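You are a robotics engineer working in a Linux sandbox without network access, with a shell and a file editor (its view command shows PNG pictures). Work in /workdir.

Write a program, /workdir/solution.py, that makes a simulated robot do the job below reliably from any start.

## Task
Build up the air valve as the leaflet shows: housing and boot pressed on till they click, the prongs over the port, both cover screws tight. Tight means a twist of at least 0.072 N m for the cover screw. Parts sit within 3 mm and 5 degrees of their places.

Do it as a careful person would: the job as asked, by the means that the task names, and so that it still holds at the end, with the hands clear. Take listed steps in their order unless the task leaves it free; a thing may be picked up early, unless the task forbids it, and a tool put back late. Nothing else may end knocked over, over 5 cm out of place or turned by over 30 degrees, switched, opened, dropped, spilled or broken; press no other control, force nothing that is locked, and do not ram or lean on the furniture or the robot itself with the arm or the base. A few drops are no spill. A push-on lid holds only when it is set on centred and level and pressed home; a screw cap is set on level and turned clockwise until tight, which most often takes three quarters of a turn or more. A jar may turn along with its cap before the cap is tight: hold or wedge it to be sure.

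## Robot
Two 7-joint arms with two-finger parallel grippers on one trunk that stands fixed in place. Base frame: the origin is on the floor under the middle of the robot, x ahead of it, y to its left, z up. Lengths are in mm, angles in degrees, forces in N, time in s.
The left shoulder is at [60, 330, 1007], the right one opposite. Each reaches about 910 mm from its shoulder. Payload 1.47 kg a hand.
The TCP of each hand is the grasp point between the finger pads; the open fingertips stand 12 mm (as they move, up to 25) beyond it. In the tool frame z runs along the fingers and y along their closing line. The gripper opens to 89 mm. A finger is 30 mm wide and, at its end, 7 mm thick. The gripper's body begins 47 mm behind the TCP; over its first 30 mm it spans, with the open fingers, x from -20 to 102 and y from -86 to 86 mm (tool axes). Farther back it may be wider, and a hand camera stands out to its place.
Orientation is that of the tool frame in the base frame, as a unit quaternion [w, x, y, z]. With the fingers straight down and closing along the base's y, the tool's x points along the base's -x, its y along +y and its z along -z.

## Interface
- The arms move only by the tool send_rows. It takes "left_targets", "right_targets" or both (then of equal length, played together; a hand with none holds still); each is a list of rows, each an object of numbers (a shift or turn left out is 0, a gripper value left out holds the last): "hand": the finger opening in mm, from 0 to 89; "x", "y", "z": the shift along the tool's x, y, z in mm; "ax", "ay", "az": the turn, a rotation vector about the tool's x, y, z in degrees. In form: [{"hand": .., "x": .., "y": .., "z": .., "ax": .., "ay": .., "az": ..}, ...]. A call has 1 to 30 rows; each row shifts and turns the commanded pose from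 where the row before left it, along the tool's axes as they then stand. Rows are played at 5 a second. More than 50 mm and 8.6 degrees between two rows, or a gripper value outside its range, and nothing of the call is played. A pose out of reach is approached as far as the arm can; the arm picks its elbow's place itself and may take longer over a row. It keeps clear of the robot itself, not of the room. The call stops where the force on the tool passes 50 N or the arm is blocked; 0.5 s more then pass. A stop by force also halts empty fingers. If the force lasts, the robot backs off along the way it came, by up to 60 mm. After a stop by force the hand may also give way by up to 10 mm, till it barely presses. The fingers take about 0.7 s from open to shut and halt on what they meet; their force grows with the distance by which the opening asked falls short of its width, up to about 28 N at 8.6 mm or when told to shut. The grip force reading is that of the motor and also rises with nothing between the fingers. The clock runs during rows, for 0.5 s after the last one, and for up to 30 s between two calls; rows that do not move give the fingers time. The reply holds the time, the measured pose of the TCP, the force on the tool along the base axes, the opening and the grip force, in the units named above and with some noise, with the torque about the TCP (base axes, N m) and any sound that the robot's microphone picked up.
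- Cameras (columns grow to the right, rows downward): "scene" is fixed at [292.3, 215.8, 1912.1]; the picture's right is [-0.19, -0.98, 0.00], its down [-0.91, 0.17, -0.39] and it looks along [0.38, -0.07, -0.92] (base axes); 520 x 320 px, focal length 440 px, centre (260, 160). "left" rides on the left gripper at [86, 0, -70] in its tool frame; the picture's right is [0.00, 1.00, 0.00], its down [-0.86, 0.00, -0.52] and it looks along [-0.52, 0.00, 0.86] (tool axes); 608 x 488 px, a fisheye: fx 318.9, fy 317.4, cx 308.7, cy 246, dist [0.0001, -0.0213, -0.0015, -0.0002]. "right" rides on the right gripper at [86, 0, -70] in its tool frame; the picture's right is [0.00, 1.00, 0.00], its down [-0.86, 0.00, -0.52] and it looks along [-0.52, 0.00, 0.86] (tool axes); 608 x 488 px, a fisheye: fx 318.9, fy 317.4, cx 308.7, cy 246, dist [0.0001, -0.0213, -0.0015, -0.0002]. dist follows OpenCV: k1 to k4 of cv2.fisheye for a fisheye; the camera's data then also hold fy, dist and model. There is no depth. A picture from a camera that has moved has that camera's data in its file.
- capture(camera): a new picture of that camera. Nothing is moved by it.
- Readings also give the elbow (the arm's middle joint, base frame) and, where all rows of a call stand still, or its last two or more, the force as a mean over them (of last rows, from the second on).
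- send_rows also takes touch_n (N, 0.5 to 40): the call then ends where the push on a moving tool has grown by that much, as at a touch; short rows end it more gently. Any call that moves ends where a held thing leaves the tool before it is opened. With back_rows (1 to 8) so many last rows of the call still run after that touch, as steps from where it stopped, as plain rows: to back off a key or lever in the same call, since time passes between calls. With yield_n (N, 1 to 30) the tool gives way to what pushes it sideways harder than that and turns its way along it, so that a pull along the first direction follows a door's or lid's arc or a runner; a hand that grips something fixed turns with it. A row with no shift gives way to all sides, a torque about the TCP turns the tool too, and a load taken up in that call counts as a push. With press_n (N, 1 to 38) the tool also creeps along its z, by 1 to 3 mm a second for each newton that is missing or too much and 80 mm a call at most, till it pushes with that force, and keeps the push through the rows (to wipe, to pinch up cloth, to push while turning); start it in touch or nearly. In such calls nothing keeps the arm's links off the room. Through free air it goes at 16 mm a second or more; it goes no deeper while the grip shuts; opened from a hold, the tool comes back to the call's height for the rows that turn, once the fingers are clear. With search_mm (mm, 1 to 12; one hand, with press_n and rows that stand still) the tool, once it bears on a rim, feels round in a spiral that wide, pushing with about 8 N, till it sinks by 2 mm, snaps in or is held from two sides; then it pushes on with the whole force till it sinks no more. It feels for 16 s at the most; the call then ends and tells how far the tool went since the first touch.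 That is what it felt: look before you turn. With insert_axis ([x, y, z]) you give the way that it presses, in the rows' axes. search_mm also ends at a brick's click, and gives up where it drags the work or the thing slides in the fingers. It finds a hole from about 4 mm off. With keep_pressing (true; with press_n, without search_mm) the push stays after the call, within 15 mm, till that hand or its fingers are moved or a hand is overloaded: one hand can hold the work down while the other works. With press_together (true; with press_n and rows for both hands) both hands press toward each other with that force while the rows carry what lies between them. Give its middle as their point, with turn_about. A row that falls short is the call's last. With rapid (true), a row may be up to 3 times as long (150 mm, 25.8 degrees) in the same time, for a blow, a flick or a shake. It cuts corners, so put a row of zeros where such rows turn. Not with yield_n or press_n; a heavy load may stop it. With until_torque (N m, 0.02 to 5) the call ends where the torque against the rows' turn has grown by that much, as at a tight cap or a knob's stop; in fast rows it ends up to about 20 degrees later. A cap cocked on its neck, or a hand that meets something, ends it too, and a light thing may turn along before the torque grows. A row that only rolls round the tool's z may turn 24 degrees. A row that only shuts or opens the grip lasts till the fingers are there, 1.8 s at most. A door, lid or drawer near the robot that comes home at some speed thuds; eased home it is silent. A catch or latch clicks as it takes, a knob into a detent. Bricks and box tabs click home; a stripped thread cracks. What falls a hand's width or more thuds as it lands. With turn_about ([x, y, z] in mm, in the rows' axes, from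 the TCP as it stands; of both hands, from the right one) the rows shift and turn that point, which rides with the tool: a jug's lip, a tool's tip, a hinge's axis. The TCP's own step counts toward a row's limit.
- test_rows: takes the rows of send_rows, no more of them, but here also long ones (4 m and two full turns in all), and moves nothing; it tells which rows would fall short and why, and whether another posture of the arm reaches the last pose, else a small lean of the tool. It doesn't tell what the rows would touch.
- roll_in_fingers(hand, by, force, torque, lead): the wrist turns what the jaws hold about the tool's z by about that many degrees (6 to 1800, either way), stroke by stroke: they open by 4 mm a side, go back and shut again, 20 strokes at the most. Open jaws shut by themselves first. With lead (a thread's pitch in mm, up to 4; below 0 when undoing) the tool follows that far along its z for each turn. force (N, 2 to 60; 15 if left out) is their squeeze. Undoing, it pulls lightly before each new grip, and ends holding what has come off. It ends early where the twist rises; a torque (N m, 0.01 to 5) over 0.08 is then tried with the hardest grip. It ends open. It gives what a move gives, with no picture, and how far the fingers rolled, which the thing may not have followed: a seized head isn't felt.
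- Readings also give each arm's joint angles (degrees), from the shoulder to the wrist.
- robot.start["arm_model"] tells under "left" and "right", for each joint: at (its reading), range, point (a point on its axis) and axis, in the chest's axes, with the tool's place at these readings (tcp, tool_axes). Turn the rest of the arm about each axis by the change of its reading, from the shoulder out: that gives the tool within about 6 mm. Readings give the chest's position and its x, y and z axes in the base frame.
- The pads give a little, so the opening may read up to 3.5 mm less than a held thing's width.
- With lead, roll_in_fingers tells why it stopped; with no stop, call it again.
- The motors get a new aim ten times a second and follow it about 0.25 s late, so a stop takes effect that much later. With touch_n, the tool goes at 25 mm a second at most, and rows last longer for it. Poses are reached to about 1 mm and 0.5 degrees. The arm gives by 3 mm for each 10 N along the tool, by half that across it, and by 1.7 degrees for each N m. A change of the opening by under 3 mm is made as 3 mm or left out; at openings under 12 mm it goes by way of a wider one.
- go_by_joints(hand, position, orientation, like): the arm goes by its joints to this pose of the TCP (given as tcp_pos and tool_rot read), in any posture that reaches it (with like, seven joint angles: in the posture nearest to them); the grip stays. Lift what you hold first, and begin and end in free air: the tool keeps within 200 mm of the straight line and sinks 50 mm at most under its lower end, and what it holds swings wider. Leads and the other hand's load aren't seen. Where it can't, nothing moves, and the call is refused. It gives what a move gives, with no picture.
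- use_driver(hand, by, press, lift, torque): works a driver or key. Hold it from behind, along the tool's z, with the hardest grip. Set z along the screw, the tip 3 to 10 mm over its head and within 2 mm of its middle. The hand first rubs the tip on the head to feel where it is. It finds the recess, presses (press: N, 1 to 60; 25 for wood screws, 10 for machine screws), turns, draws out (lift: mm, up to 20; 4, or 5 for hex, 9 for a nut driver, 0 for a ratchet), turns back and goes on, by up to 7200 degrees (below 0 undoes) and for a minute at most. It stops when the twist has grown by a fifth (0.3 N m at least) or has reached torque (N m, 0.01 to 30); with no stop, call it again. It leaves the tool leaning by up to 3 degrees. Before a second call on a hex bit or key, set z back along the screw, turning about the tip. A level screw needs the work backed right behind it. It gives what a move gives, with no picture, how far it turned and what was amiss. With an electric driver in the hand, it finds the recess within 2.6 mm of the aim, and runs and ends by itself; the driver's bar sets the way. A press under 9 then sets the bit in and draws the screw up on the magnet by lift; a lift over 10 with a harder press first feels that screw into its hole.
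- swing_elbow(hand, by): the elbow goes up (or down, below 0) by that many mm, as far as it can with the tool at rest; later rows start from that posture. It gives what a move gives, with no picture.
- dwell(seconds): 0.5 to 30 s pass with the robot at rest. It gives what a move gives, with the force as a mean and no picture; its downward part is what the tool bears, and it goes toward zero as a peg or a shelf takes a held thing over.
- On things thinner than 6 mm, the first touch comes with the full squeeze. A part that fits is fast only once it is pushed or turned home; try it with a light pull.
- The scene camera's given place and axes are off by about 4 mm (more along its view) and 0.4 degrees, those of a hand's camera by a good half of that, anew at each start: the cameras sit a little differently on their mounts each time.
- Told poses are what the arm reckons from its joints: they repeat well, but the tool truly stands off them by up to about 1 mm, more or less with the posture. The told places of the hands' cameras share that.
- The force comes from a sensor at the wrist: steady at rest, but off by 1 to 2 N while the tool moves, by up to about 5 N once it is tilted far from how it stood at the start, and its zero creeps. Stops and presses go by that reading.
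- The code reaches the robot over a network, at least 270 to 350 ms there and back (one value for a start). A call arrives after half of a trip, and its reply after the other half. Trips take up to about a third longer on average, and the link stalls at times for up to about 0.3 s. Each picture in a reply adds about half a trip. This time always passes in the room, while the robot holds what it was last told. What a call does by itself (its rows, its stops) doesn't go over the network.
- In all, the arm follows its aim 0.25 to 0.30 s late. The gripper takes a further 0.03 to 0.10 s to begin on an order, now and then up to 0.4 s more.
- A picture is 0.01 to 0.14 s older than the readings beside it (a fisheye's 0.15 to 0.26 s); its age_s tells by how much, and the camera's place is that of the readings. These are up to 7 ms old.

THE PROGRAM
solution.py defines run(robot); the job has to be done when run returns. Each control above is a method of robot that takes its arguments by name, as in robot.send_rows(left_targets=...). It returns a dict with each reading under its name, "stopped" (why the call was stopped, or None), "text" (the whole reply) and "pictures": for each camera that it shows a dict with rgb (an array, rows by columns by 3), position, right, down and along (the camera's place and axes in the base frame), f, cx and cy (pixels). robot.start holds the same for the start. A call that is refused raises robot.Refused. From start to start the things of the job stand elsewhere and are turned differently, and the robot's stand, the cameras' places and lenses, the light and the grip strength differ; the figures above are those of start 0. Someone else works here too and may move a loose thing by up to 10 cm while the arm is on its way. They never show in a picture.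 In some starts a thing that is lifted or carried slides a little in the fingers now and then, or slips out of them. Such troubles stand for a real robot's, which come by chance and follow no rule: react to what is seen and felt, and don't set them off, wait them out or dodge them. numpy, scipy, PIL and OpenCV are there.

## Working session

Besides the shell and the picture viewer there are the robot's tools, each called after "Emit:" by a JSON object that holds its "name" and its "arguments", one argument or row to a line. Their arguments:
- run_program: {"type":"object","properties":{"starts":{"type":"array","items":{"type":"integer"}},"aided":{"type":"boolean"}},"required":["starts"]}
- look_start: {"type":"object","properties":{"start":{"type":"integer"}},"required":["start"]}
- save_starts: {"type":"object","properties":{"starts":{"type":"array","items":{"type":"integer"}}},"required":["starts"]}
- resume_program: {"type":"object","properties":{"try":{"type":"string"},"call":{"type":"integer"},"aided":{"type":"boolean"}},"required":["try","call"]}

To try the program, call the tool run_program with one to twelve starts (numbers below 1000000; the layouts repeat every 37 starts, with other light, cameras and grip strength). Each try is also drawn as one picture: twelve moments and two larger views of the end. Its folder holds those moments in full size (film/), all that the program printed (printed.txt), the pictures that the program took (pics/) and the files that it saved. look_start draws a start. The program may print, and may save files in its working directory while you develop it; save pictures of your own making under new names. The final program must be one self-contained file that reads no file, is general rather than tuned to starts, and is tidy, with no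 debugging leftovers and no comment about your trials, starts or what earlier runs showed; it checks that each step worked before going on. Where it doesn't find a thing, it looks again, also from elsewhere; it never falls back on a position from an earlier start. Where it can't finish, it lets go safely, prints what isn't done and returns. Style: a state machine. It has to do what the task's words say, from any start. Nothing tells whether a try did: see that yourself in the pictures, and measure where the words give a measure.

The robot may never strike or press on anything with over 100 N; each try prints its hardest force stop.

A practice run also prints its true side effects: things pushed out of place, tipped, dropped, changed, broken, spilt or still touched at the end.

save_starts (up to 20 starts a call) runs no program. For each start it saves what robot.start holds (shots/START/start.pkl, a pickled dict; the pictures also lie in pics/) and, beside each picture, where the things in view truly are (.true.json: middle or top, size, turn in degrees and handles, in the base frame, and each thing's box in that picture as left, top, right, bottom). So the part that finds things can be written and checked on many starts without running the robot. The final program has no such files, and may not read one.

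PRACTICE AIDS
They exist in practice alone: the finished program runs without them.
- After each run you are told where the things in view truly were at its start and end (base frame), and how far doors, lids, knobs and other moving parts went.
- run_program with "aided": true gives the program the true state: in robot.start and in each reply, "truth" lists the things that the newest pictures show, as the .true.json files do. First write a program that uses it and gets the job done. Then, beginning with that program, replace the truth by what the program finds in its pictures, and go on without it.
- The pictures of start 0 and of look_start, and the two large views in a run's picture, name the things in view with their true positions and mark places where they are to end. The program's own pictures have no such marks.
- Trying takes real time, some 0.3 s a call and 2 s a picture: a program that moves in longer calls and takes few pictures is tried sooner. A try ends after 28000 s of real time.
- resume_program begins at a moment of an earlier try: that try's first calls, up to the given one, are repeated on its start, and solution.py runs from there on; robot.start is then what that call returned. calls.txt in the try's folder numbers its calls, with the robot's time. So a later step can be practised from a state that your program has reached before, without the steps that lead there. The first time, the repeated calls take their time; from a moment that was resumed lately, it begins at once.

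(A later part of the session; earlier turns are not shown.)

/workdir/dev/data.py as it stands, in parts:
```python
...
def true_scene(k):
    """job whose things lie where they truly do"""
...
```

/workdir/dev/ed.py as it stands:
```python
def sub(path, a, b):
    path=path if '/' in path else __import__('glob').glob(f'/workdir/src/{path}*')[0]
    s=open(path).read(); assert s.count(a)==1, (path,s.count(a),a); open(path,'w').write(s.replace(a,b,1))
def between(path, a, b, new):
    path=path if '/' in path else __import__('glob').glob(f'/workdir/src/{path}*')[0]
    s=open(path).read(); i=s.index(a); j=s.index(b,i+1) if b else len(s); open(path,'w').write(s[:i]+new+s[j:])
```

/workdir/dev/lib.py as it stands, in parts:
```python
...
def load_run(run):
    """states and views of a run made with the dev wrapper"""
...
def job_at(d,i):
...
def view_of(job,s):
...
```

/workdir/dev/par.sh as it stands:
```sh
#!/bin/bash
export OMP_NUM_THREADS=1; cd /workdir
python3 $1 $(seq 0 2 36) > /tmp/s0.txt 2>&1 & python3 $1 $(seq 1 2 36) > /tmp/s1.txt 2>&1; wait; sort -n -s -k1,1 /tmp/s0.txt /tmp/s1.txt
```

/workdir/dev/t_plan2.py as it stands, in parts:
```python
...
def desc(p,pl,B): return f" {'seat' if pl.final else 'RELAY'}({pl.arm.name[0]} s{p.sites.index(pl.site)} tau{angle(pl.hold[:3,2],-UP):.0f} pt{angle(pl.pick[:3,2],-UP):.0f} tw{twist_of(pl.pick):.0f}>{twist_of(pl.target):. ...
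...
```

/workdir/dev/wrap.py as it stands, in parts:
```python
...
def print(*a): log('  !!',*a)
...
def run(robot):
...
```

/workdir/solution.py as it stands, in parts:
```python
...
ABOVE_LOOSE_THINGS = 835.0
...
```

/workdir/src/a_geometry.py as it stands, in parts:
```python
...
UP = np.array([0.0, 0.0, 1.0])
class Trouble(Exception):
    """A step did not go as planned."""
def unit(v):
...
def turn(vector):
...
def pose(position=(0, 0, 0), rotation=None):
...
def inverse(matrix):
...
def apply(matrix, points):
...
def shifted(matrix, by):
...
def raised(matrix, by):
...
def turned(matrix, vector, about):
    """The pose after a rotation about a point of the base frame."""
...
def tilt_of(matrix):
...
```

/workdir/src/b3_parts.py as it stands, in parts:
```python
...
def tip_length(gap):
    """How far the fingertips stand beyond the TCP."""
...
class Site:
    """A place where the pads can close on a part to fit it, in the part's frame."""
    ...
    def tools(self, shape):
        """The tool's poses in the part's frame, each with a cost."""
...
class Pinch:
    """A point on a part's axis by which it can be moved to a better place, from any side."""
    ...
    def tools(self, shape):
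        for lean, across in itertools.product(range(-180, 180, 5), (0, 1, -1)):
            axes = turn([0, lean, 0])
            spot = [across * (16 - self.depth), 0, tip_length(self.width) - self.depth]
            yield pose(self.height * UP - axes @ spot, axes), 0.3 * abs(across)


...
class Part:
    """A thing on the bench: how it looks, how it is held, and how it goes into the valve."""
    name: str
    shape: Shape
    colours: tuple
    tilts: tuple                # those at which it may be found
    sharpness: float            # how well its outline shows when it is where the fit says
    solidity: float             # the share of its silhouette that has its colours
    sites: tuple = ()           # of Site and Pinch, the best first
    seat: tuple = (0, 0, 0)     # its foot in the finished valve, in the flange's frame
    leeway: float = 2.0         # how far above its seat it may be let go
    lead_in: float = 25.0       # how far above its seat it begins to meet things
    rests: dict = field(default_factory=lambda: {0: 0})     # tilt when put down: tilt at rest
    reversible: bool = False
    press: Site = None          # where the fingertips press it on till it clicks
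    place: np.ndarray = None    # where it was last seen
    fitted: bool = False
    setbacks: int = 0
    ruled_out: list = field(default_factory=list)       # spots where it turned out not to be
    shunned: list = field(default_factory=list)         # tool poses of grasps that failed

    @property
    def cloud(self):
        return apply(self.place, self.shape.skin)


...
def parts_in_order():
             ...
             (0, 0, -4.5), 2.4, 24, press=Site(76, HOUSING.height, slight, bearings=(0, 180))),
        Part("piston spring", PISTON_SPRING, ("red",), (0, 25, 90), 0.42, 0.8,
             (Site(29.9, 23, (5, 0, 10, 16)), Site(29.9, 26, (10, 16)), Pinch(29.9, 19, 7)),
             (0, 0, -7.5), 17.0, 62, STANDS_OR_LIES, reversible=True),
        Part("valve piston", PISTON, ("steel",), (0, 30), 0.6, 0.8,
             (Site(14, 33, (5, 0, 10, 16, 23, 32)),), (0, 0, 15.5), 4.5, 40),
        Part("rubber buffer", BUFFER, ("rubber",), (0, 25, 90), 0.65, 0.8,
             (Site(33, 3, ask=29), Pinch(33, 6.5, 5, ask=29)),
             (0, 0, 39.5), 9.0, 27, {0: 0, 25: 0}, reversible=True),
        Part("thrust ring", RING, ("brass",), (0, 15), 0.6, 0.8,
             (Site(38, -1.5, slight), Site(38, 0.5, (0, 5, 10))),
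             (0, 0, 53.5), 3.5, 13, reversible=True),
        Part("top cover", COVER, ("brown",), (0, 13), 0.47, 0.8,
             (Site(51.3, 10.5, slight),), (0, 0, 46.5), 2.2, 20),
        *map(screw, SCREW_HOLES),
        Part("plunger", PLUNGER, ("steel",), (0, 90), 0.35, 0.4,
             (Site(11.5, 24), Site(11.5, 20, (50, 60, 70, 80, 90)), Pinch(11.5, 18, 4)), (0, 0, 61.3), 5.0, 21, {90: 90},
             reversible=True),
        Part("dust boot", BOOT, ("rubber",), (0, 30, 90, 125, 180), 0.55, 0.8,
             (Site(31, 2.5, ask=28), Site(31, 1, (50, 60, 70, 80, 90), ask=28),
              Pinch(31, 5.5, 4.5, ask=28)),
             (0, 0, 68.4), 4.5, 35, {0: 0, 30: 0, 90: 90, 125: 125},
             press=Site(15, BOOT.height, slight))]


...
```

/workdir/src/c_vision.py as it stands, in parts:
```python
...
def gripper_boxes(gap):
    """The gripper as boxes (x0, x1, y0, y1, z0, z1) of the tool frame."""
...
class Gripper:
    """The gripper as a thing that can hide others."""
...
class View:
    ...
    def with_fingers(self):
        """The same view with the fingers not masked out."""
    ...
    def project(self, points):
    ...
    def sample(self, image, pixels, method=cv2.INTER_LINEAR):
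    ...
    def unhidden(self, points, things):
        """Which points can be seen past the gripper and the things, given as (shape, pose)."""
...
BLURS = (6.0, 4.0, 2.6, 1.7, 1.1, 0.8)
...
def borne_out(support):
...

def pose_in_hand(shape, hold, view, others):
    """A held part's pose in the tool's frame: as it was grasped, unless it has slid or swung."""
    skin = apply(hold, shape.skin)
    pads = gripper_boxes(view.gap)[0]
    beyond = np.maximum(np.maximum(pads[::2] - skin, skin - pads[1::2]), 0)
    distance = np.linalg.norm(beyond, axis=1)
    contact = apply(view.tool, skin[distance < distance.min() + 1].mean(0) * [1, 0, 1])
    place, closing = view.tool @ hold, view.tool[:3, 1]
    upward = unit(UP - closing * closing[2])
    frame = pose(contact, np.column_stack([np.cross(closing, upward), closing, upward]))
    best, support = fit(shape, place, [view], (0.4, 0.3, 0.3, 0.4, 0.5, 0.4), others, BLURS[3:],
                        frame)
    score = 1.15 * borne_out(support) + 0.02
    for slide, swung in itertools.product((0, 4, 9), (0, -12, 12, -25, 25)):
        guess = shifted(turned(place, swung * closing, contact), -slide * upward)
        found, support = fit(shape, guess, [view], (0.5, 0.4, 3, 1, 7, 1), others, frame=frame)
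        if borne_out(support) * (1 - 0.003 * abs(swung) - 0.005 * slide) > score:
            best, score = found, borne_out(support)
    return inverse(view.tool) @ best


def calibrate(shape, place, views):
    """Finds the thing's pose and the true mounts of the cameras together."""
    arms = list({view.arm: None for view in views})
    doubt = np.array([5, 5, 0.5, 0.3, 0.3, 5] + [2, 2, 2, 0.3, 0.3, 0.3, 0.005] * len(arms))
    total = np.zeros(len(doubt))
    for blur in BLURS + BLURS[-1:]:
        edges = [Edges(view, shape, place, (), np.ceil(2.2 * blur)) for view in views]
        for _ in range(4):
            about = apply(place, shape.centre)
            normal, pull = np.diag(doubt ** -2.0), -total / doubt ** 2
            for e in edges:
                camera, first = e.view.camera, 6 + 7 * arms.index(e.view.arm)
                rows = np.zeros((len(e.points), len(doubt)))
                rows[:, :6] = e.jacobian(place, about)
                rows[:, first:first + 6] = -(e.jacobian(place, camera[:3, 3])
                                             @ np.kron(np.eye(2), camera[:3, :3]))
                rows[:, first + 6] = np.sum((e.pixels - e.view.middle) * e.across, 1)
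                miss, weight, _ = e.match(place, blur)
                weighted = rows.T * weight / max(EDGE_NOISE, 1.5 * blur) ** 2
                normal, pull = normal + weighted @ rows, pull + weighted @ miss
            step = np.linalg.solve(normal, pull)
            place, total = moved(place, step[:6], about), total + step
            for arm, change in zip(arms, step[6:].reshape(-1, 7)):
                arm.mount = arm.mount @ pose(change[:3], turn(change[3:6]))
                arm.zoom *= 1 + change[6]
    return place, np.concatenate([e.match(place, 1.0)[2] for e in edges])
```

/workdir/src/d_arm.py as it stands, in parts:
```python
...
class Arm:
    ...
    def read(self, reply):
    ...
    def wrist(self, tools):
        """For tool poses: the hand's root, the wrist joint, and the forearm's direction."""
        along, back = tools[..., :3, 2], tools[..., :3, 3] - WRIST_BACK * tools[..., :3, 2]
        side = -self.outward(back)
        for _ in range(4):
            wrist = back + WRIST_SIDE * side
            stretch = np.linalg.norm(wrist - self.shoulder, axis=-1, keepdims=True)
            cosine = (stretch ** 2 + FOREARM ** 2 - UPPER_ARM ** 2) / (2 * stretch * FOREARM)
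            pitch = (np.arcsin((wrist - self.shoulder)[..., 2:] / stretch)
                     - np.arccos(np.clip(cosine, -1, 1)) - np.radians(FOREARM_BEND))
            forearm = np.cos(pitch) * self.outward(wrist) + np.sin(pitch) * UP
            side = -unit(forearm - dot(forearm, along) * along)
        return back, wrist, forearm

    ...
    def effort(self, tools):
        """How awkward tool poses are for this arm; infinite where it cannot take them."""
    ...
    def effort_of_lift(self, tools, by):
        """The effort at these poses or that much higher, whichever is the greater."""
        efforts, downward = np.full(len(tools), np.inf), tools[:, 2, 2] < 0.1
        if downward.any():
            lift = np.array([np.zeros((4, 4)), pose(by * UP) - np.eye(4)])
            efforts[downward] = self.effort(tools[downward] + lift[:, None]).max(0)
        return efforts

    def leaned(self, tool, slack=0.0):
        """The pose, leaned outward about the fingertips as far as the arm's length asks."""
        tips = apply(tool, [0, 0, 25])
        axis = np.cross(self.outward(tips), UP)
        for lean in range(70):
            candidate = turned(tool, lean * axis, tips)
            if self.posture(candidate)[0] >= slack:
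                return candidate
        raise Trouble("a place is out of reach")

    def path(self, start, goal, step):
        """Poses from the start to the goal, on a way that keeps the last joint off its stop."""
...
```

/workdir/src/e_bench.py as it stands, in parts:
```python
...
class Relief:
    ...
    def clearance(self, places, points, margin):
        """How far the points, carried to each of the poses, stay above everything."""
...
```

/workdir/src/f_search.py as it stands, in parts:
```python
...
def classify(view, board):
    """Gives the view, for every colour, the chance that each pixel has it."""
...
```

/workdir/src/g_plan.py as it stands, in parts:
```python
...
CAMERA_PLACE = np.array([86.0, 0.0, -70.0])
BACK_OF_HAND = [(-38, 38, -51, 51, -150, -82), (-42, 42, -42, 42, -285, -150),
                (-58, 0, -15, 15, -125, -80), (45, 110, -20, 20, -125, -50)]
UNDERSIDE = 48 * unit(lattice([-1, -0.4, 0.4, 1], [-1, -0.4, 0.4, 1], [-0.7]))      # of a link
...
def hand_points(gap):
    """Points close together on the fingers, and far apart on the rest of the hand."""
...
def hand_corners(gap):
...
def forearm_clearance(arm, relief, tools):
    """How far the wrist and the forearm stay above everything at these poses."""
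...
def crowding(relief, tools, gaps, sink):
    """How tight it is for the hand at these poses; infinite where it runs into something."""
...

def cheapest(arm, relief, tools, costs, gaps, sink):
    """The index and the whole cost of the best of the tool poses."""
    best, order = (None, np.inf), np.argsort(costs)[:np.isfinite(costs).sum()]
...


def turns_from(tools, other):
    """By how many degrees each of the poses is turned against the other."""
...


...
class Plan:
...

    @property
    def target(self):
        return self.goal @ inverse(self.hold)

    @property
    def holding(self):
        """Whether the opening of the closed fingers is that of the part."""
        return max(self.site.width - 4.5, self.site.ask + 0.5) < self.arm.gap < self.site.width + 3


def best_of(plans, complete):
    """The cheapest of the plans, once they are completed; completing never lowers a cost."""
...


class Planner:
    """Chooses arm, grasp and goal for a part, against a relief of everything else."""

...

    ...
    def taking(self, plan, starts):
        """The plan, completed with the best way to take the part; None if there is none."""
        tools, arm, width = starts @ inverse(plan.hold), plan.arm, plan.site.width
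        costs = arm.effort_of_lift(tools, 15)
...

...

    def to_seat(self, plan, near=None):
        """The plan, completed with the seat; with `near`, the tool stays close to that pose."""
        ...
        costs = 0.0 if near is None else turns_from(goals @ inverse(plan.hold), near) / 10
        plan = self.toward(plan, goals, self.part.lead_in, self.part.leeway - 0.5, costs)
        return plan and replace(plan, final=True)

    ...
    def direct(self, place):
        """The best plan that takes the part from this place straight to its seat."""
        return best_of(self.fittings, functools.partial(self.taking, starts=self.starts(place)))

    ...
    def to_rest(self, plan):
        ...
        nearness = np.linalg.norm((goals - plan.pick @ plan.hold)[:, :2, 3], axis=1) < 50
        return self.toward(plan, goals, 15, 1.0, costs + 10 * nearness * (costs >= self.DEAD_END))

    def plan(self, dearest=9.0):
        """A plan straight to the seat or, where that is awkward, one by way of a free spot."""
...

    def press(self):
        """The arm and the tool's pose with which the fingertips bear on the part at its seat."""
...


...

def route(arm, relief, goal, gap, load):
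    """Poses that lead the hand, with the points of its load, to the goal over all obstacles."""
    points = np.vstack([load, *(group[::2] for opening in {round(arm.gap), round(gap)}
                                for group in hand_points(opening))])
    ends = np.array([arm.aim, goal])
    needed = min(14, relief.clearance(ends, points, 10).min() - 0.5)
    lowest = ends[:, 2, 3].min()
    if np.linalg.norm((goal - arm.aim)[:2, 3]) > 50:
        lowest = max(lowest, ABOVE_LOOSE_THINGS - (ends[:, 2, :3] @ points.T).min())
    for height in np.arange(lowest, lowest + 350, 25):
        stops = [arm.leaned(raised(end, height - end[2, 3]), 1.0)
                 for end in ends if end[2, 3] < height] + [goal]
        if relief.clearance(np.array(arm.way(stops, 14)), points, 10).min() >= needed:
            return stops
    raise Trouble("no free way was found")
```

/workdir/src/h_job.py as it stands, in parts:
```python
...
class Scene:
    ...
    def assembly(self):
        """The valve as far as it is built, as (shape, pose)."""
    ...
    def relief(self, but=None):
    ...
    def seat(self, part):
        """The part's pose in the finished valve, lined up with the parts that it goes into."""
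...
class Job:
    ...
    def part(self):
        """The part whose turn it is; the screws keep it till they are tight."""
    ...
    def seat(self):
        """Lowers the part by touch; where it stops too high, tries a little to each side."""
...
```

```bash
cd /workdir && for s in 3 12 13 35; do echo "== $s"; grep -v 'changed by' runs/032_start$s/log.txt | awk '/^#/{p=($0~/buffer/)} p' | cut -c1-120 | awk '/feel/{n++; if(n>9&&n%4) next} {print}' | head -34; done
```

```text
== 3
#34 LOCATE rubber buffer call 286 t 537
   examine rubber buffer f1.36 s0.78 u0.0 t0
   examine dust boot f1.17 s0.58 u0.2 t24
   at [ -16.2 -379.8  -12. ] tilt 0.0 TRUE-me [-0.  -0.3  0.5] tilt 0/0
#35 PICK rubber buffer call 293 t 552
   seat(r s0 tau10 pt10 tw-87>35 o10 c1.1)
   refine 1 f1.57 s0.80 d [-0.3 -0.7 -0. ]
   refine 3 f1.44 s0.78 d [-0.2 -0.2 -0.1]
   feel False tool-goal [ 0.8 -0.3  0.1] F [ 0.  -0.1  0.3] gap 42.9
     [301] send_rows: stopped in row 2 (right hand): the held thing left the tool; the commanded pose is now the measure
  !! PICK: the right hand was stopped: stopped in row 2 (right hand): the held thing left the tool; the commanded pose i
#36 RECOVER rubber buffer call 301 t 570
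#37 SURVEY rubber buffer call 303 t 573
    buffer[ -14 -379]t0 ring[  62 -317]t0 cover[  48 -150]t0 screw[ 136 -101]t81 screw[147 -19]t79 plunger[   0 -251]t0 
   cpu 36
#38 LOCATE rubber buffer call 328 t 612
   examine rubber buffer f1.37 s0.81 u0.0 t0
   examine dust boot f1.20 s0.63 u0.2 t24
   at [ -15.2 -380.4  -12. ] tilt 0.0 TRUE-me [-0.   0.3  0.5] tilt 0/0
#39 PICK rubber buffer call 335 t 655
   seat(r s0 tau10 pt10 tw91>-110 o10 c2.4)
   refine 1 f0.82 s0.83 d [-0.5  0.9 -0. ]
   refine 3 f1.16 s0.79 d [-0.2  0.2 -0.2]
   feel False tool-goal [0.2 0.2 0.9] F [-0.3 -0.1  0.1] gap 43.2
   in hand gap 31.6 d [-0.3  0.2  0. ] [ 0.   0.1 -0. ] TRUE-me [0.7 0.4 1.4] tilt 1/0
#40 AIM rubber buffer call 347 t 677
   in hand gap 31.6 d [-0.2  0.3 -0. ] [-0.   0.1 -0. ] TRUE-me [0.7 0.4 0.7] tilt 0/0
#41 SEAT rubber buffer call 351 t 688
   feel True tool-goal [-0.2  0.2 22.4] F [-0.5 -0.1  0.2] gap 31.6
   feel True tool-goal [-0.4 -0.  22.7] F [-0.6 -0.4  0.2] gap 31.6
   feel True tool-goal [-0.2 -0.4  2.3] F [-0.5  0.   0.5] gap 33.1
#42 VERIFY rubber buffer call 370 t 718
   fit d [-0.3 -0.1 -0.5] tilt 0.0 q 0.77 223
   at [ 0.3 -0.6 39. ] tilt 0.0 TRUE-me [0.5 0.4 2. ] tilt 0/0
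== 12
#41 LOCATE rubber buffer call 333 t 624
   examine rubber buffer f1.17 s0.87 u12.0 t0
   examine dust boot f1.03 s0.45 u1.7 t119
   at [  42.6 -246.2    0. ] tilt 0.0 TRUE-me [ 0.1 -0.6  0.5] tilt 0/0
#42 PICK rubber buffer call 340 t 638
   seat(r s0 tau0 pt0 tw-6>35 o10 c0.0)
   refine 1 f1.37 s1.11 d [-0.1 -0.5 -0. ]
   refine 3 f1.24 s0.95 d [-0.  -0.3  0. ]
   feel False tool-goal [ 0.2  0.2 -0.6] F [-0.1  0.1 -0.2] gap 43.0
   in hand gap 32.5 d [-0.2  0.3 -0. ] [0.  0.1 0. ] TRUE-me [ 0.6 -1.1 -0.1] tilt 0/1
#43 AIM rubber buffer call 350 t 654
   in hand gap 32.5 d [-0.   0.1  0.1] [0.  0.2 0. ] TRUE-me [ 0.6 -0.5 -0.3] tilt 1/0
#44 SEAT rubber buffer call 353 t 659
   feel True tool-goal [-0.1  0.2 22. ] F [ 0.   0.  -0.7] gap 32.5
   feel True tool-goal [-0.8  0.2 21.9] F [-0.3  0.1 -0.7] gap 32.5
   feel True tool-goal [ 0.1  0.1 21.9] F [ 0.1  0.  -0.5] gap 32.5
   feel True tool-goal [ 0.1 -0.4 22.3] F [-0.2  0.3 -0.2] gap 32.5
   feel True tool-goal [-0.4  0.4 22.6] F [ 0.   0.2 -0.7] gap 32.5
   feel True tool-goal [ 0.6 -0.4 22.2] F [-0.2  0.3 -0.5] gap 32.5
   feel True tool-goal [-0.3  0.7 21.9] F [-0.3  0.3 -0.8] gap 32.5
   feel True tool-goal [ 0.   0.3 23.2] F [-0.1 -0.1 -0.1] gap 32.5
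   feel True tool-goal [-0.8  0.1 22.5] F [-0.1  0.4 -0.9] gap 32.5
#45 VERIFY rubber buffer call 416 t 745
   fit d [-1.1  0.9 -0.1] tilt 0.9 q 0.64 208
   at [-1.2  0.2 39.4] tilt 0.9 TRUE-me [ 0.9 -0.1  0.5] tilt 0/1
== 13
#33 LOCATE rubber buffer call 288 t 568
   examine rubber buffer f1.35 s1.05 u0.0 t0
   examine dust boot f1.23 s0.60 u0.9 t26
   at [  28.5 -391.8  -12. ] tilt 0.0 TRUE-me [-0.4 -0.2  0.5] tilt 0/0
#34 PICK rubber buffer call 294 t 579
   seat(r s0 tau0 pt0 tw-70>30 o10 c0.2)
   refine 1 f1.34 s1.00 d [-0.2 -0.1 -0. ]
   refine 3 f1.35 s1.05 d [-0.1 -0.  -0. ]
   feel False tool-goal [-0.2  0.6 -0.7] F [-0.5  0.4  0.3] gap 42.8
   in hand gap 32.4 d [-0.9 -0.1  1.7] [ 0.1 -0.5  0. ] TRUE-me [ 0.  -1.   1.4] tilt 0/1
#35 AIM rubber buffer call 304 t 594
   in hand gap 32.4 d [-0.1  0.1  0.2] [0. 0. 0.] TRUE-me [1.5 0.  2. ] tilt 0/0
#36 SEAT rubber buffer call 307 t 601
   feel True tool-goal [ 0.4  0.3 21.5] F [-0.6  0.7  0.6] gap 32.4
   feel True tool-goal [-0.2  0.2 21.6] F [-0.8  0.4  0.5] gap 32.4
   feel True tool-goal [ 0.6  0.2 20.6] F [-0.6  0.3  0.7] gap 32.4
   feel True tool-goal [-0.3 -0.  21.1] F [-0.5  0.5  0.8] gap 32.4
   feel True tool-goal [ 0.3  0.6 20.9] F [-0.5  0.6  0.5] gap 32.4
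   feel True tool-goal [ 0.1 -0.  20.7] F [-0.4  0.2  0.6] gap 32.4
   feel True tool-goal [ 0.2  0.5 21.3] F [-0.5  0.8  0.8] gap 32.4
   feel True tool-goal [ 0.2  0.  21.8] F [-0.7  0.4  0.6] gap 32.4
   feel True tool-goal [-0.2  0.8 21. ] F [-0.7  0.5  0.3] gap 32.4
   feel True tool-goal [ 1.2 -0.3 20.9] F [-0.3  0.7  0.6] gap 32.4
   feel True tool-goal [ 0. -0. 23.] F [-0.6  0.5  0.7] gap 32.4
  !! SEAT: the rubber buffer would not go in
#37 RECOVER rubber buffer call 414 t 747
#38 PUT_DOWN rubber buffer call 415 t 748
   in hand gap 32.4 d [-0.5  0.1 -0.2] [ 0.  -0.5  0. ] TRUE-me [0.8 0.8 1.4] tilt 1/0
#39 LOCATE rubber buffer call 422 t 761
   examine rubber buffer f1.22 s1.13 u0.0 t0
   examine dust boot f1.27 s0.40 u0.0 t0
   at [-152.2   18.1  -12. ] tilt 0.0 TRUE-me [ 0.3 -0.1  0.5] tilt 0/0
#40 PICK rubber buffer call 431 t 778
   seat(l s0 tau0 pt0 tw-52>-35 o10 c0.1)
== 35
#33 LOCATE rubber buffer call 282 t 538
   examine rubber buffer f1.14 s1.13 u-0.0 t0
   examine dust boot f1.03 s0.70 u0.4 t33
   at [  62.9 -252.5    0. ] tilt 0.0 TRUE-me [-0.9 -0.1  0.5] tilt 0/0
#34 PICK rubber buffer call 289 t 552
   seat(r s0 tau0 pt0 tw13>35 o10 c0.0)
   refine 1 f1.34 s1.10 d [-0.4 -0.4 -0. ]
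   refine 3 f1.21 s1.13 d [-0.1 -0.2  0.1]
   feel False tool-goal [-0.5  0.4  0.1] F [-0.4  0.6  0. ] gap 42.3
   in hand gap 31.5 d [-0.3  0.1  0.1] [ 0.  -0.1 -0. ] TRUE-me [-0.7  0.6  0.7] tilt 0/0
#35 AIM rubber buffer call 299 t 570
   in hand gap 31.5 d [-0.2  0.1  0.1] [ 0.1  0.  -0. ] TRUE-me [ 0.1  0.5 -0.2] tilt 0/0
#36 SEAT rubber buffer call 302 t 575
   feel True tool-goal [ 0.1 -0.1 22.1] F [-0.3  0.3  0.1] gap 31.5
   feel True tool-goal [-0.2  0.1 22.1] F [ 0.   0.4 -0.2] gap 31.5
   feel True tool-goal [ 0.6 -0.  22.2] F [-0.3  0.6  0.6] gap 31.5
   feel True tool-goal [-0.4  0.1 22.7] F [-0.4  0.6  0.2] gap 31.5
   feel True tool-goal [ 0.3  0.5 21.8] F [0.1 0.9 0.6] gap 32.4
   feel True tool-goal [-0.   0.2 22.8] F [-0.1  0.6  0.7] gap 32.9
   feel True tool-goal [-0.  -0.   2.1] F [-0.1  0.5  0.9] gap 32.9
#37 VERIFY rubber buffer call 338 t 627
   fit d [ 0.6 -0.7  0.4] tilt 0.9 q 0.76 223
   at [ 0.4  0.  39.9] tilt 0.9 TRUE-me [-0.6  0.4 -0.1] tilt 0/1
```

```bash
cd /workdir && python3 - <<'E'
import sys; sys.path.insert(0,'dev')
from ed import *
# ---- models
sub('g_','''BACK_OF_HAND = [(-38, 38, -51, 51, -150, -82), (-42, 42, -42, 42, -285, -150),
                (-58, 0, -15, 15, -125, -80), (45, 110, -20, 20, -125, -50)]''','''BACK_OF_HAND = [(-27, 27, -51, 51, -100, -82), (-32, 32, -50, 50, -122, -100),
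                (-38, 38, -48, 48, -150, -122), (-42, 42, -42, 42, -285, -150),
                (-58, 0, -13, 13, -126, -82), (45, 110, -20, 20, -125, -50)]''')
sub('b3','''        for lean, across in itertools.product(range(-180, 180, 5), (0, 1, -1)):
            axes = turn([0, lean, 0])
            spot = [across * (16 - self.depth), 0, tip_length(self.width) - self.depth]
            yield pose(self.height * UP - axes @ spot, axes), 0.3 * abs(across)
''','''        corners = [(side * (16 - inset), cost)
                   for inset, cost in ((self.depth, 0.3), (0.4 * self.depth, 4)) for side in (1, -1)]
        for lean, (across, cost) in itertools.product(range(-180, 180, 5), [(0, 0), *corners]):
            axes = turn([0, lean, 0])
            spot = [across, 0, tip_length(self.width) - self.depth]
            yield pose(self.height * UP - axes @ spot, axes), cost
''')
sub('b3','''    press: Site = None ''','''    eased: float = 0.0          # the opening while it goes in, where it has to be round for that
    press: Site = None ''')
sub('b3',"(0, 0, 39.5), 9.0, 27, {0: 0, 25: 0}, reversible=True),","(0, 0, 39.5), 9.0, 27, {0: 0, 25: 0}, reversible=True, eased=32.5),")
sub('b3','''             (Site(11.5, 24), Site(11.5, 20, (50, 60, 70, 80, 90)), Pinch(11.5, 18, 4)), (0, 0, 61.3), 5.0, 21, {90: 90},
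             reversible=True),''','''             (Site(11.5, 24), Site(11.5, 20, (50, 60, 70, 80, 90)), Pinch(11.5, 18, 4)),
             (0, 0, 61.3), 5.0, 21, {90: 90}, reversible=True),''')
# ---- in-hand pose
between('c_','def pose_in_hand','def calibrate','''def pose_in_hand(shape, hold, view):
    """A held part's pose in the tool's frame: as it was grasped, unless it has slid or swung."""
    skin, pad = apply(hold, shape.skin), gripper_boxes(view.gap)[0]
    distance = np.linalg.norm(np.maximum(np.maximum(pad[::2] - skin, skin - pad[1::2]), 0), axis=1)
    contact = apply(view.tool, skin[distance < distance.min() + 1].mean(0) * [1, 0, 1])
    place, closing = view.tool @ hold, view.tool[:3, 1]
    upward = unit(UP - closing * closing[2])
    attempt = functools.partial(
        fit, shape, views=[view.with_fingers()], others=[(Gripper(view.gap), view.tool)],
        frame=pose(contact, np.column_stack([np.cross(closing, upward), closing, upward])))
    best, support = attempt(place, doubt=(0.4, 0.3, 0.3, 3, 0.5, 3), blurs=BLURS[3:])
    score = max(borne_out(support) + 0.12, 1.4 * borne_out(support))
    for slide, swung in itertools.product((0, 4, 9), (0, -12, 12, -25, 25)):
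        guess = shifted(turned(place, swung * closing, contact), -slide * upward)
        found, support = attempt(guess, doubt=(0.15, 0.3, 3, 3, 5, 3))
        if borne_out(support) > score:
            best, score = found, borne_out(support)
    return inverse(view.tool) @ best


''')
# ---- planner
between('g_','    @property\n    def holding','def best_of','''    @property
    def holding(self):
        """Whether the opening of the closed fingers is that of the part."""
        site = self.site
        if isinstance(site, Pinch):
            return site.ask + 1 < self.arm.gap < site.width + 10
        return max(site.width - 4.5, site.ask + 0.5) < self.arm.gap < site.width + 3


''')
between('g_','    def plan(self, dearest','    def press(self)','''    def relay(self):
        """The best plan that takes the part to a free spot."""
        starts = {site: self.starts(self.part.place, site.skews) for site in self.part.sites}
        takings = best_of(self.grasps, lambda plan: self.taking(plan, starts[plan.site]), 6)
        return next(iter(best_of(takings, self.to_rest)), None)

    def plan(self, dearest=9.0):
        """A plan straight to the seat or, where that is awkward, one by way of a free spot."""
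        direct = self.direct(self.part.place)
        if direct and direct.cost < dearest:
            return direct
        relay = self.relay()
        return relay if relay and (not direct or relay.cost < direct.cost - 1) else direct

''')
between('g_','def best_of','class Planner','''def best_of(plans, complete, within=-0.2):
    """The plans completed, the cheapest first; those much dearer than that one are left out."""
    done, least = [], np.inf
    for plan in sorted(filter(None, plans), key=lambda plan: plan.cost):
        if plan.cost > least + within:
            break
        if plan := complete(plan):
            done.append(plan)
            least = min(least, plan.cost)
    return sorted(done, key=lambda plan: plan.cost)


''')
sub('g_','''        return best_of(self.fittings, functools.partial(self.taking, starts=self.starts(place)))''','''        taking = functools.partial(self.taking, starts=self.starts(place))
        return next(iter(best_of(self.fittings, taking)), None)''')
between('g_','def route(',None,'''def route(arm, relief, goal, gap, load):
    """Poses that lead the hand, with the points of its load, to the goal over all obstacles."""
    points = np.vstack([load, *(group[::2] for opening in {round(arm.gap), round(gap)}
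                                for group in hand_points(opening))])
    ends, distance = np.array([arm.aim, goal]), np.linalg.norm((goal - arm.aim)[:2, 3])
    small = distance < 12 and turns_from(ends, goal)[0] < 12
    margin, needed = (1, min(3, relief.clearance(ends, points, 1).min() - 1)) if small else (10, 9)
    lowest = ends[:, 2, 3].min()
    if distance > 50:
        lowest = max(lowest, ABOVE_LOOSE_THINGS - (ends[:, 2, :3] @ points.T).min())
    for height in np.arange(lowest, lowest + 350, 20):
        up, over = (arm.leaned(raised(end, max(height - end[2, 3], 0)), -1.0) for end in ends)
        across = [arm.leaned(tool, -2.0) for tool in (up, *arm.path(up, over, 14))]
        if relief.clearance(np.array(across), points, margin).min() >= needed:
            return [stop for stop, end in zip((up, over), ends) if end[2, 3] < height] + [goal]
    raise Trouble("no free way was found")
''')
E
LIM=8 timeout 570 dev/par.sh dev/t_plan2.py | cut -c1-200 | grep -v 'RELAY([^)]*) seat([^)]*) [0-9]s'
```

```text
(no output)
```

```bash
cd /workdir && pkill -f t_plan2; sort -n -s -k1,1 /tmp/s0.txt /tmp/s1.txt | cut -c1-220 | awk '{print}' | sed -E 's/ tw[-0-9>]+//g' | tail -70
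```

```text
0 B695,129 screw t81 b100 [-107  -76] RELAY(r s8 tau80 pt1 o10 c15.8 ->t81 [-155 -140]) seat(l s0 tau81 pt0 o10 c3.8) 23s
0 B695,129 screw t81 b30 [ 89 -10] NONE 16s
1 B646,79 spring t91 b178 [145 271] RELAY(l s1 tau85 pt12 o10 c31.4 ->t90 [-142  -85]) RELAY(r s1 tau25 pt65 o10 c9.0 ->t0 [-154  -77]) seat(l s0 tau42 pt42 o10 c4.2) 23s
1 B646,79 screw t81 b-63 [-81 -78] RELAY(r s1 tau50 pt31 o10 c6.2 ->t81 [-145  -86]) seat(l s0 tau81 pt0 o10 c3.6) 42s
2 B695,130 cover t0 b0 [  57 -164] RELAY(l s0 tau23 pt23 o10 c2.2 ->t0 [ 11 227]) seat(l s0 tau0 pt0 o10 c0.3) 10s
2 B695,130 screw t81 b137 [151 -86] RELAY(l s8 tau20 pt61 o10 c16.1 ->t81 [-151 -124]) seat(r s0 tau81 pt0 o10 c3.9) 22s
3 B645,80 screw t81 b-89 [134 -92] RELAY(r s5 tau60 pt21 o10 c8.8 ->t81 [-146  -83]) seat(l s0 tau81 pt0 o10 c3.5) 31s
3 B645,80 screw t81 b-105 [148 -12] RELAY(l s5 tau110 pt29 o10 c9.3 ->t81 [-154  -87]) seat(l s0 tau81 pt0 o10 c3.7) 31s
4 B645,-20 spring t0 b0 [140 172] RELAY(l s0 tau10 pt10 o10 c3.0 ->t0 [-154   54]) seat(r s0 tau5 pt5 o10 c2.1) 15s
4 B645,-20 screw t81 b-69 [ 130 -289] RELAY(r s1 tau85 pt4 o10 c5.7 ->t81 [-151   27]) seat(r s0 tau81 pt0 o10 c3.6) 32s
5 B595,130 screw t81 b-106 [135 -46] seat(l s0 tau81 pt0 o6 c8.5) 1s
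5 B595,130 screw t81 b-57 [ 109 -193] RELAY(r s5 tau85 pt4 o10 c9.3 ->t81 [-143 -101]) seat(r s0 tau81 pt0 o10 c3.7) 35s
6 B545,-69 screw t81 b4 [-146 -177] RELAY(r s1 tau75 pt6 o10 c5.1 ->t81 [-13 125]) seat(r s0 tau81 pt0 o10 c3.9) 40s
7 B595,30 spring t88 b-175 [-114  174] RELAY(l s2 tau60 pt32 o10 c7.6 ->t0 [-154  -30]) seat(r s0 tau5 pt5 o10 c2.4) 24s
8 B545,-20 screw t81 b70 [ -20 -109] RELAY(r s6 tau115 pt34 o10 c11.8 ->t81 [-148   27]) seat(r s0 tau81 pt0 o10 c3.8) 38s
9 B645,-70 spring t0 b0 [-88 393] seat(l s0 tau5 pt5 o10 c8.2) 1s
9 B645,-70 screw t81 b144 [-70 -59] RELAY(l s5 tau50 pt31 o10 c9.4 ->t81 [-151   80]) seat(r s0 tau81 pt0 o10 c3.6) 39s
9 B645,-70 screw t81 b45 [ 77 -32] RELAY(r s7 tau140 pt59 o5 c19.5 ->t81 [-157   80]) seat(r s0 tau81 pt0 o10 c3.8) 29s
10 B595,31 screw t81 b26 [ 122 -134] RELAY(r s1 tau90 pt9 o10 c5.7 ->t81 [-145  -39]) seat(l s0 tau81 pt0 o10 c3.6) 31s
13 B595,-20 screw t81 b-74 [146  19] RELAY(l s1 tau105 pt24 o10 c6.4 ->t81 [-145    9]) seat(l s0 tau81 pt0 o10 c3.8) 18s
14 B695,81 screw t81 b-77 [ 113 -215] RELAY(r s7 tau100 pt19 o10 c11.5 ->t81 [-150  -87]) seat(l s0 tau81 pt0 o10 c3.7) 19s
14 B695,81 screw t81 b3 [146 -27] NONE 7s
15 B695,130 spring t89 b-178 [-114  101] RELAY(r s1 tau25 pt64 o10 c9.2 ->t0 [-155 -131]) seat(l s0 tau42 pt42 o10 c4.3) 9s
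15 B695,130 screw t81 b143 [ 158 -242] RELAY(r s5 tau50 pt31 o10 c9.5 ->t81 [-147 -136]) seat(l s0 tau81 pt0 o10 c3.6) 13s
15 B695,130 screw t81 b131 [ 154 -204] RELAY(r s5 tau45 pt36 o10 c10.2 ->t81 [-149 -138]) seat(l s0 tau81 pt0 o10 c3.6) 12s
16 B645,-69 housing t0 b0 [ 94 195] RELAY(l s1 tau0 pt0 o10 c2.0 ->t0 [ 11 237]) seat(l s0 tau0 pt0 o10 c0.2) 3s
16 B645,-69 spring t90 b179 [-128   98] RELAY(r s2 tau35 pt56 o10 c8.2 ->t0 [-154   72]) seat(r s0 tau5 pt5 o10 c2.2) 11s
16 B645,-69 screw t81 b86 [-127 -113] RELAY(r s1 tau60 pt21 o10 c6.2 ->t81 [-151   64]) seat(l s0 tau81 pt0 o10 c3.7) 25s
17 B596,-20 screw t81 b-117 [ 135 -130] RELAY(r s1 tau80 pt1 o10 c5.3 ->t81 [-145   27]) seat(r s0 tau81 pt0 o10 c3.7) 17s
18 B645,30 screw t81 b-33 [72 29] NONE 12s
18 B645,30 screw t81 b50 [ 125 -197] RELAY(r s1 tau95 pt14 o10 c5.9 ->t81 [-145  -38]) seat(l s0 tau81 pt0 o10 c3.7) 16s
19 B545,-70 spring t89 b2 [-152  223] RELAY(r s1 tau25 pt66 o10 c9.3 ->t0 [-154   83]) seat(r s0 tau42 pt42 o10 c3.9) 13s
19 B545,-70 screw t81 b130 [104  38] RELAY(r s5 tau80 pt1 o10 c9.1 ->t81 [-13 125]) seat(r s0 tau81 pt0 o10 c3.9) 24s
19 B545,-70 screw t81 b-133 [ 98 -20] RELAY(r s5 tau85 pt4 o10 c9.2 ->t81 [-143   72]) seat(r s0 tau81 pt0 o10 c3.7) 31s
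20 B545,30 spring t92 b0 [-150  184] RELAY(r s2 tau35 pt53 o10 c7.5 ->t0 [-154  -30]) seat(r s0 tau0 pt0 o10 c2.3) 12s
20 B545,30 boot t180 b-90 [  11 -408] RELAY(r s2 tau125 pt55 o10 c10.1 ->t90 [-154  -20]) seat(l s1 tau60 pt30 o10 c4.7) 18s
21 B645,-20 spring t92 b6 [-152  349] RELAY(r s1 tau25 pt63 o10 c9.0 ->t0 [-154    0]) seat(l s0 tau42 pt42 o10 c4.3) 15s
21 B645,-20 screw t81 b-166 [ 166 -230] RELAY(r s1 tau55 pt26 o10 c7.4 ->t81 [-151   10]) seat(l s0 tau81 pt0 o10 c3.6) 23s
21 B645,-20 screw t81 b-53 [-136 -136] RELAY(l s1 tau80 pt1 o10 c6.2 ->t81 [-154   27]) seat(r s0 tau81 pt0 o10 c3.7) 33s
22 B645,30 screw t81 b142 [ 146 -297] RELAY(r s1 tau75 pt6 o10 c5.8 ->t81 [-148  -22]) seat(r s0 tau81 pt0 o10 c3.8) 22s
22 B645,30 screw t81 b-63 [83 -3] RELAY(r s4 tau25 pt56 o10 c14.5 ->t81 [-145  -39]) seat(l s0 tau81 pt0 o10 c3.7) 30s
23 B696,81 spring t90 b176 [-116  196] RELAY(r s1 tau25 pt65 o10 c8.9 ->t0 [-154  -79]) seat(l s0 tau42 pt42 o10 c4.3) 12s
24 B595,130 screw t81 b163 [155 -92] RELAY(l s1 tau60 pt21 o10 c6.7 ->t81 [-142 -101]) seat(r s0 tau81 pt0 o10 c3.7) 26s
26 B595,-70 spring t89 b-179 [-124  227] RELAY(l s2 tau60 pt31 o10 c7.6 ->t0 [-154   72]) seat(r s0 tau5 pt5 o10 c2.4) 20s
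```

```bash
cd /workdir && cat > /tmp/p.py <<'E'
exec(open('/workdir/dev/t_plan2.py').read().split("if __name__")[0])
import cProfile,pstats
job=true_scene(6);sc=job.scene
for p in sc.parts[:9]: p.place=sc.seat(p);p.fitted=True
p=min(sc.parts[9:11],key=lambda p:p.place[0,3])
def f():
    global pl;pl=Planner(p,sc.seat(p),sc.relief(p),job.arms).plan()
cProfile.run('f()','/tmp/prof');pstats.Stats('/tmp/prof').sort_stats('cumtime').print_stats(22);print(desc(p,pl,sc.board[:3,3]))
E
OMP_NUM_THREADS=1 python3 /tmp/p.py | cut -c1-150 | tail -30
```

```text
   Ordered by: cumulative time
   List reduced from 215 to 22 due to restriction <22>

   ncalls  tottime  percall  cumtime  percall filename:lineno(function)
        1    0.000    0.000   38.351   38.351 {built-in method builtins.exec}
        1    0.000    0.000   38.351   38.351 <string>:1(<module>)
        1    0.001    0.001   38.351   38.351 /tmp/p.py:6(f)
        1    0.000    0.000   37.611   37.611 src/g_plan.py:214(plan)
     93/3    0.048    0.001   36.572   12.191 src/g_plan.py:106(best_of)
        1    0.000    0.000   36.447   36.447 src/g_plan.py:208(relay)
     6452    0.299    0.000   30.120    0.005 src/g_plan.py:142(taking)
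    18197    0.795    0.000   25.085    0.001 src/g_plan.py:46(cheapest)
     4346    0.031    0.000   21.559    0.005 src/g_plan.py:211(<lambda>)
      197    0.033    0.000   14.824    0.075 src/g_plan.py:202(to_rest)
    21350    4.880    0.000   13.571    0.001 src/d_arm.py:59(wrist)
    28807    5.208    0.000   11.782    0.000 src/e_bench.py:33(clearance)
    14735    0.733    0.000   10.826    0.001 src/g_plan.py:27(forearm_clearance)
        1    0.004    0.004   10.088   10.088 src/g_plan.py:182(rests)
     6675    0.365    0.000    9.888    0.001 src/d_arm.py:91(effort_of_lift)
       91    0.002    0.000    9.779    0.107 src/g_plan.py:177(direct)
     6615    0.522    0.000    9.157    0.001 src/d_arm.py:82(effort)
    43544    2.743    0.000    8.521    0.000 src/e_bench.py:26(height)
     6615    0.309    0.000    7.555    0.001 src/d_arm.py:73(posture)
     1714    0.419    0.000    6.712    0.004 src/g_plan.py:35(crowding)
      223    0.038    0.000    5.590    0.025 src/g_plan.py:158(toward)


 RELAY(r s1 tau75 pt6 tw4>50 o10 c5.1 ->t81 [-13 125])
```

```bash
cd /workdir && python3 - <<'E'
import sys; sys.path.insert(0,'dev')
from ed import *
between('g_','def cheapest(','def turns_from','''def cheapest(arm, relief, tools, costs, gaps, rise, sink):
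    """The index and the whole cost of the best of the tool poses; the arm can also rise there."""
    best, order = (None, np.inf), np.flatnonzero(tools[:, 2, 2] < 0.1)
    order = order[relief.clearance(tools[order], hand_corners(round(max(gaps))), 0) > -sink]
    if not len(order):
        return best
    costs = (np.zeros(len(tools)) + costs)[order] + arm.effort_of_lift(tools[order], rise)
    costs[forearm_clearance(arm, relief, tools[order]) < 8] = np.inf
    for batch in np.array_split(np.argsort(costs), 1 + len(costs) // 12):
        batch = batch[costs[batch] < best[1]]
        if not len(batch):
            break
        total = costs[batch] + crowding(relief, tools[order[batch]], gaps, sink)
        if total.min() < best[1]:
            best = (order[batch[total.argmin()]], total.min())
    return best


''')
between('g_','        tools, arm, width = starts','    def to_seat','''        tools, width, best = starts @ inverse(plan.hold), plan.site.width, None
        costs = sum(3 * np.clip(1 - turns_from(tools, failed) / 50, 0, 1)
                    for failed in self.part.shunned)
        for room, least, penalty in ((1.5, 12, 5), (5, 14, 0), (2.6, 14, 2)):
            opening = max(width + 2 * room, least)
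            index, cost = cheapest(plan.arm, self.relief, tools, plan.cost + costs + penalty,
                                   (width, opening), 12, 1.0)
            if index is not None and (not best or cost < best.cost):
                best = replace(plan, pick=tools[index], opening=opening, cost=cost)
            if not best or best.cost < plan.cost + 2:
                break
        return best

    def toward(self, plan, goals, costs, rise, sink):
        """The plan, completed with the best of the goals; None if the hand can take none."""
        index, cost = cheapest(plan.arm, self.relief, goals @ inverse(plan.hold), plan.cost + costs,
                               (plan.site.width + 2,), rise, sink)
        return None if index is None else replace(plan, goal=goals[index], cost=cost)

''')
sub('g_',"self.toward(plan, goals, self.part.lead_in, self.part.leeway - 0.5, costs)","self.toward(plan, goals, costs, self.part.lead_in, self.part.leeway - 0.5)")
sub('g_',"self.toward(plan, goals, 15, 1.0, costs + 10 * nearness * (costs >= self.DEAD_END))","self.toward(plan, goals, costs + 10 * nearness * (costs >= self.DEAD_END), 15, 1.0)")
sub('g_',"starts[plan.site]), 6)","starts[plan.site]), 5)")
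between('d_','        efforts, downward = np.full','    def leaned','''        lift = np.array([np.zeros((4, 4)), pose(by * UP) - np.eye(4)])
        return self.effort(tools + lift[:, None]).max(0)

''')
sub('d_',"        for _ in range(4):\n            wrist = back","        for _ in range(3):\n            wrist = back")
E
OMP_NUM_THREADS=1 python3 /tmp/p.py | cut -c1-150 | tail -26
```

```text
   ncalls  tottime  percall  cumtime  percall filename:lineno(function)
        1    0.000    0.000   17.392   17.392 {built-in method builtins.exec}
        1    0.000    0.000   17.392   17.392 <string>:1(<module>)
        1    0.002    0.002   17.392   17.392 /tmp/p.py:6(f)
        1    0.000    0.000   17.117   17.117 src/g_plan.py:211(plan)
        1    0.000    0.000   16.564   16.564 src/g_plan.py:205(relay)
     93/3    0.019    0.000   16.557    5.519 src/g_plan.py:106(best_of)
     7343    0.324    0.000   15.329    0.002 src/g_plan.py:46(cheapest)
     6163    0.092    0.000   10.896    0.002 src/g_plan.py:142(taking)
    24903    4.819    0.000   10.118    0.000 src/e_bench.py:33(clearance)
     4058    0.012    0.000    8.649    0.002 src/g_plan.py:208(<lambda>)
      197    0.026    0.000    7.876    0.040 src/g_plan.py:199(to_rest)
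     2150    0.379    0.000    6.781    0.003 src/g_plan.py:35(crowding)
    27277    2.256    0.000    6.270    0.000 src/e_bench.py:26(height)
      223    0.025    0.000    4.763    0.021 src/g_plan.py:157(toward)
        1    0.004    0.004    3.538    3.538 src/g_plan.py:179(rests)
       91    0.001    0.000    2.915    0.032 src/g_plan.py:174(direct)
    27296    0.149    0.000    2.905    0.000 src/e_bench.py:22(cells)
    81888    1.392    0.000    2.756    0.000 src/e_bench.py:23(<genexpr>)
     2372    0.057    0.000    2.144    0.001 src/d_arm.py:91(effort_of_lift)
     2372    0.134    0.000    2.011    0.001 src/d_arm.py:82(effort)
     4744    0.714    0.000    1.939    0.000 src/d_arm.py:59(wrist)


 RELAY(r s1 tau75 pt6 tw4>50 o10 c5.1 ->t81 [-13 125])
```

```bash
cd /workdir && cat > dev/t_verify.py <<'E'
exec(open('/workdir/dev/lib.py').read())
def hue(part,place,views,others):
    out=[]
    for v in views:
        P=apply(place,part.shape.skin[::3]);P=P[v.unhidden(P,[(part.shape,place),*others])]
        if len(P): out.append(v.sample(sum(v.colours[c] for c in part.colours).astype(np.float32),v.project(P)[None])[0])
    return np.concatenate(out).mean()
R={}
for run in sys.argv[1:]:
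    d=load_run(run);prev=None
    for i,st in enumerate(d['states']):
        if st['state']!='verify': continue
        job=job_at(d,i);sc=job.scene;part=next(p for p in sc.parts if not p.fitted);seat=sc.seat(part)
        V=[classify(view_of(job,s),sc.board) for s in d['shots'] if s['state']==i]
        o=''
        for W in (V,prev):
            if W:
                pl,su=fit(part.shape,seat,W,(2,2,2,3,3,3),sc.assembly())
                o+=f" | q{borne_out(su)/part.sharpness:.2f} h{hue(part,pl,W,sc.assembly()):.2f} d{np.linalg.norm((pl-seat)[:2,3]):.1f} z{(pl-seat)[2,3]:.1f} t{tilt_of(pl):.0f}"
        R.setdefault(part.name,[]).append(o);prev=V
for k,v in R.items(): print(k,*v,sep='\n   ')
E
OMP_NUM_THREADS=1 python3 dev/t_verify.py 032_start3 032_start12 032_start13 032_start35
```

```text
inlet spring
    | q1.04 h0.91 d1.0 z-1.1 t4
    | q1.04 h0.84 d0.9 z-0.3 t0
    | q1.25 h0.83 d1.4 z-1.0 t2
    | q1.13 h0.89 d2.2 z-0.6 t5
inlet poppet
    | q0.99 h0.64 d0.7 z0.2 t1 | q0.36 h0.12 d3.1 z1.3 t2
    | q0.81 h0.63 d0.9 z1.2 t1 | q0.37 h0.13 d3.3 z-0.2 t3
    | q0.94 h0.64 d0.5 z-0.5 t1 | q0.41 h0.18 d3.5 z4.1 t1
    | q0.99 h0.52 d1.0 z0.7 t1 | q0.34 h0.18 d1.6 z4.1 t4
fibre gasket
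    | q1.18 h0.81 d0.4 z-0.4 t1 | q0.77 h0.00 d0.3 z-1.1 t2
    | q1.24 h0.75 d0.6 z-0.0 t0 | q0.76 h0.00 d0.4 z-0.2 t0
    | q1.20 h0.77 d0.7 z-0.4 t1 | q0.84 h0.00 d0.4 z-2.3 t1
    | q1.08 h0.76 d0.4 z-0.6 t1 | q0.70 h0.00 d0.7 z-1.3 t3
piston housing
    | q1.31 h0.79 d0.3 z-0.7 t0 | q0.19 h0.24 d0.9 z-0.9 t2
    | q1.33 h0.64 d0.7 z-0.5 t0 | q0.18 h0.20 d0.7 z-0.3 t0
    | q1.38 h0.62 d0.3 z-1.0 t0 | q0.26 h0.23 d1.7 z-0.3 t1
    | q1.30 h0.71 d0.1 z-0.9 t0 | q0.17 h0.23 d1.6 z-0.7 t2
piston spring
    | q1.24 h0.84 d2.1 z0.5 t3 | q0.90 h0.00 d3.2 z0.6 t8
    | q1.24 h0.89 d2.7 z-0.9 t5 | q0.91 h0.04 d2.3 z1.1 t6
    | q1.34 h0.91 d2.5 z-0.9 t5 | q0.87 h0.02 d2.7 z1.5 t6
    | q1.18 h0.79 d2.2 z-0.6 t3 | q0.82 h0.01 d1.3 z0.5 t3
valve piston
    | q1.08 h0.94 d0.7 z0.1 t0 | q0.38 h0.39 d0.9 z-0.3 t1
    | q1.18 h0.91 d0.1 z0.4 t1 | q0.34 h0.26 d0.3 z-1.4 t1
    | q1.26 h0.84 d0.5 z0.1 t0 | q0.41 h0.19 d2.2 z-0.4 t2
    | q1.15 h0.88 d0.5 z-0.6 t0 | q0.40 h0.26 d1.7 z-0.1 t2
rubber buffer
    | q1.19 h0.47 d0.3 z-0.5 t0 | q0.14 h0.02 d0.3 z2.1 t2
    | q0.98 h0.60 d1.4 z-0.1 t1 | q0.08 h0.03 d0.4 z0.8 t0
    | q1.09 h0.45 d0.9 z0.2 t1 | q0.10 h0.02 d1.5 z3.0 t2
    | q1.17 h0.57 d0.9 z0.4 t1 | q0.14 h0.04 d0.1 z2.1 t2
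thrust ring
    | q1.03 h0.57 d0.5 z-0.2 t2 | q0.55 h0.00 d0.4 z0.3 t3
    | q1.06 h0.65 d0.4 z-0.3 t3 | q0.56 h0.00 d0.2 z2.8 t3
    | q1.16 h0.64 d0.7 z-0.2 t1 | q0.54 h0.00 d0.1 z3.1 t2
    | q1.16 h0.67 d0.0 z0.7 t1 | q0.51 h0.00 d1.5 z0.5 t2
top cover
    | q1.06 h0.72 d0.9 z-0.4 t1 | q0.37 h0.01 d0.8 z0.7 t2
    | q1.04 h0.61 d1.0 z-0.4 t1 | q0.38 h0.02 d1.4 z1.8 t4
    | q1.07 h0.64 d0.8 z-0.0 t1 | q0.40 h0.03 d1.1 z-0.7 t6
    | q1.12 h0.77 d0.6 z0.7 t0 | q0.36 h0.01 d0.6 z-1.7 t7
cover screw
    | q1.35 h0.80 d0.8 z-0.5 t1 | q0.38 h0.15 d0.7 z-0.8 t2
    | q1.44 h0.74 d0.8 z-0.8 t1 | q0.57 h0.25 d2.1 z-1.2 t2
    | q1.60 h0.80 d0.6 z-1.3 t1 | q0.32 h0.32 d1.2 z-0.7 t1
```

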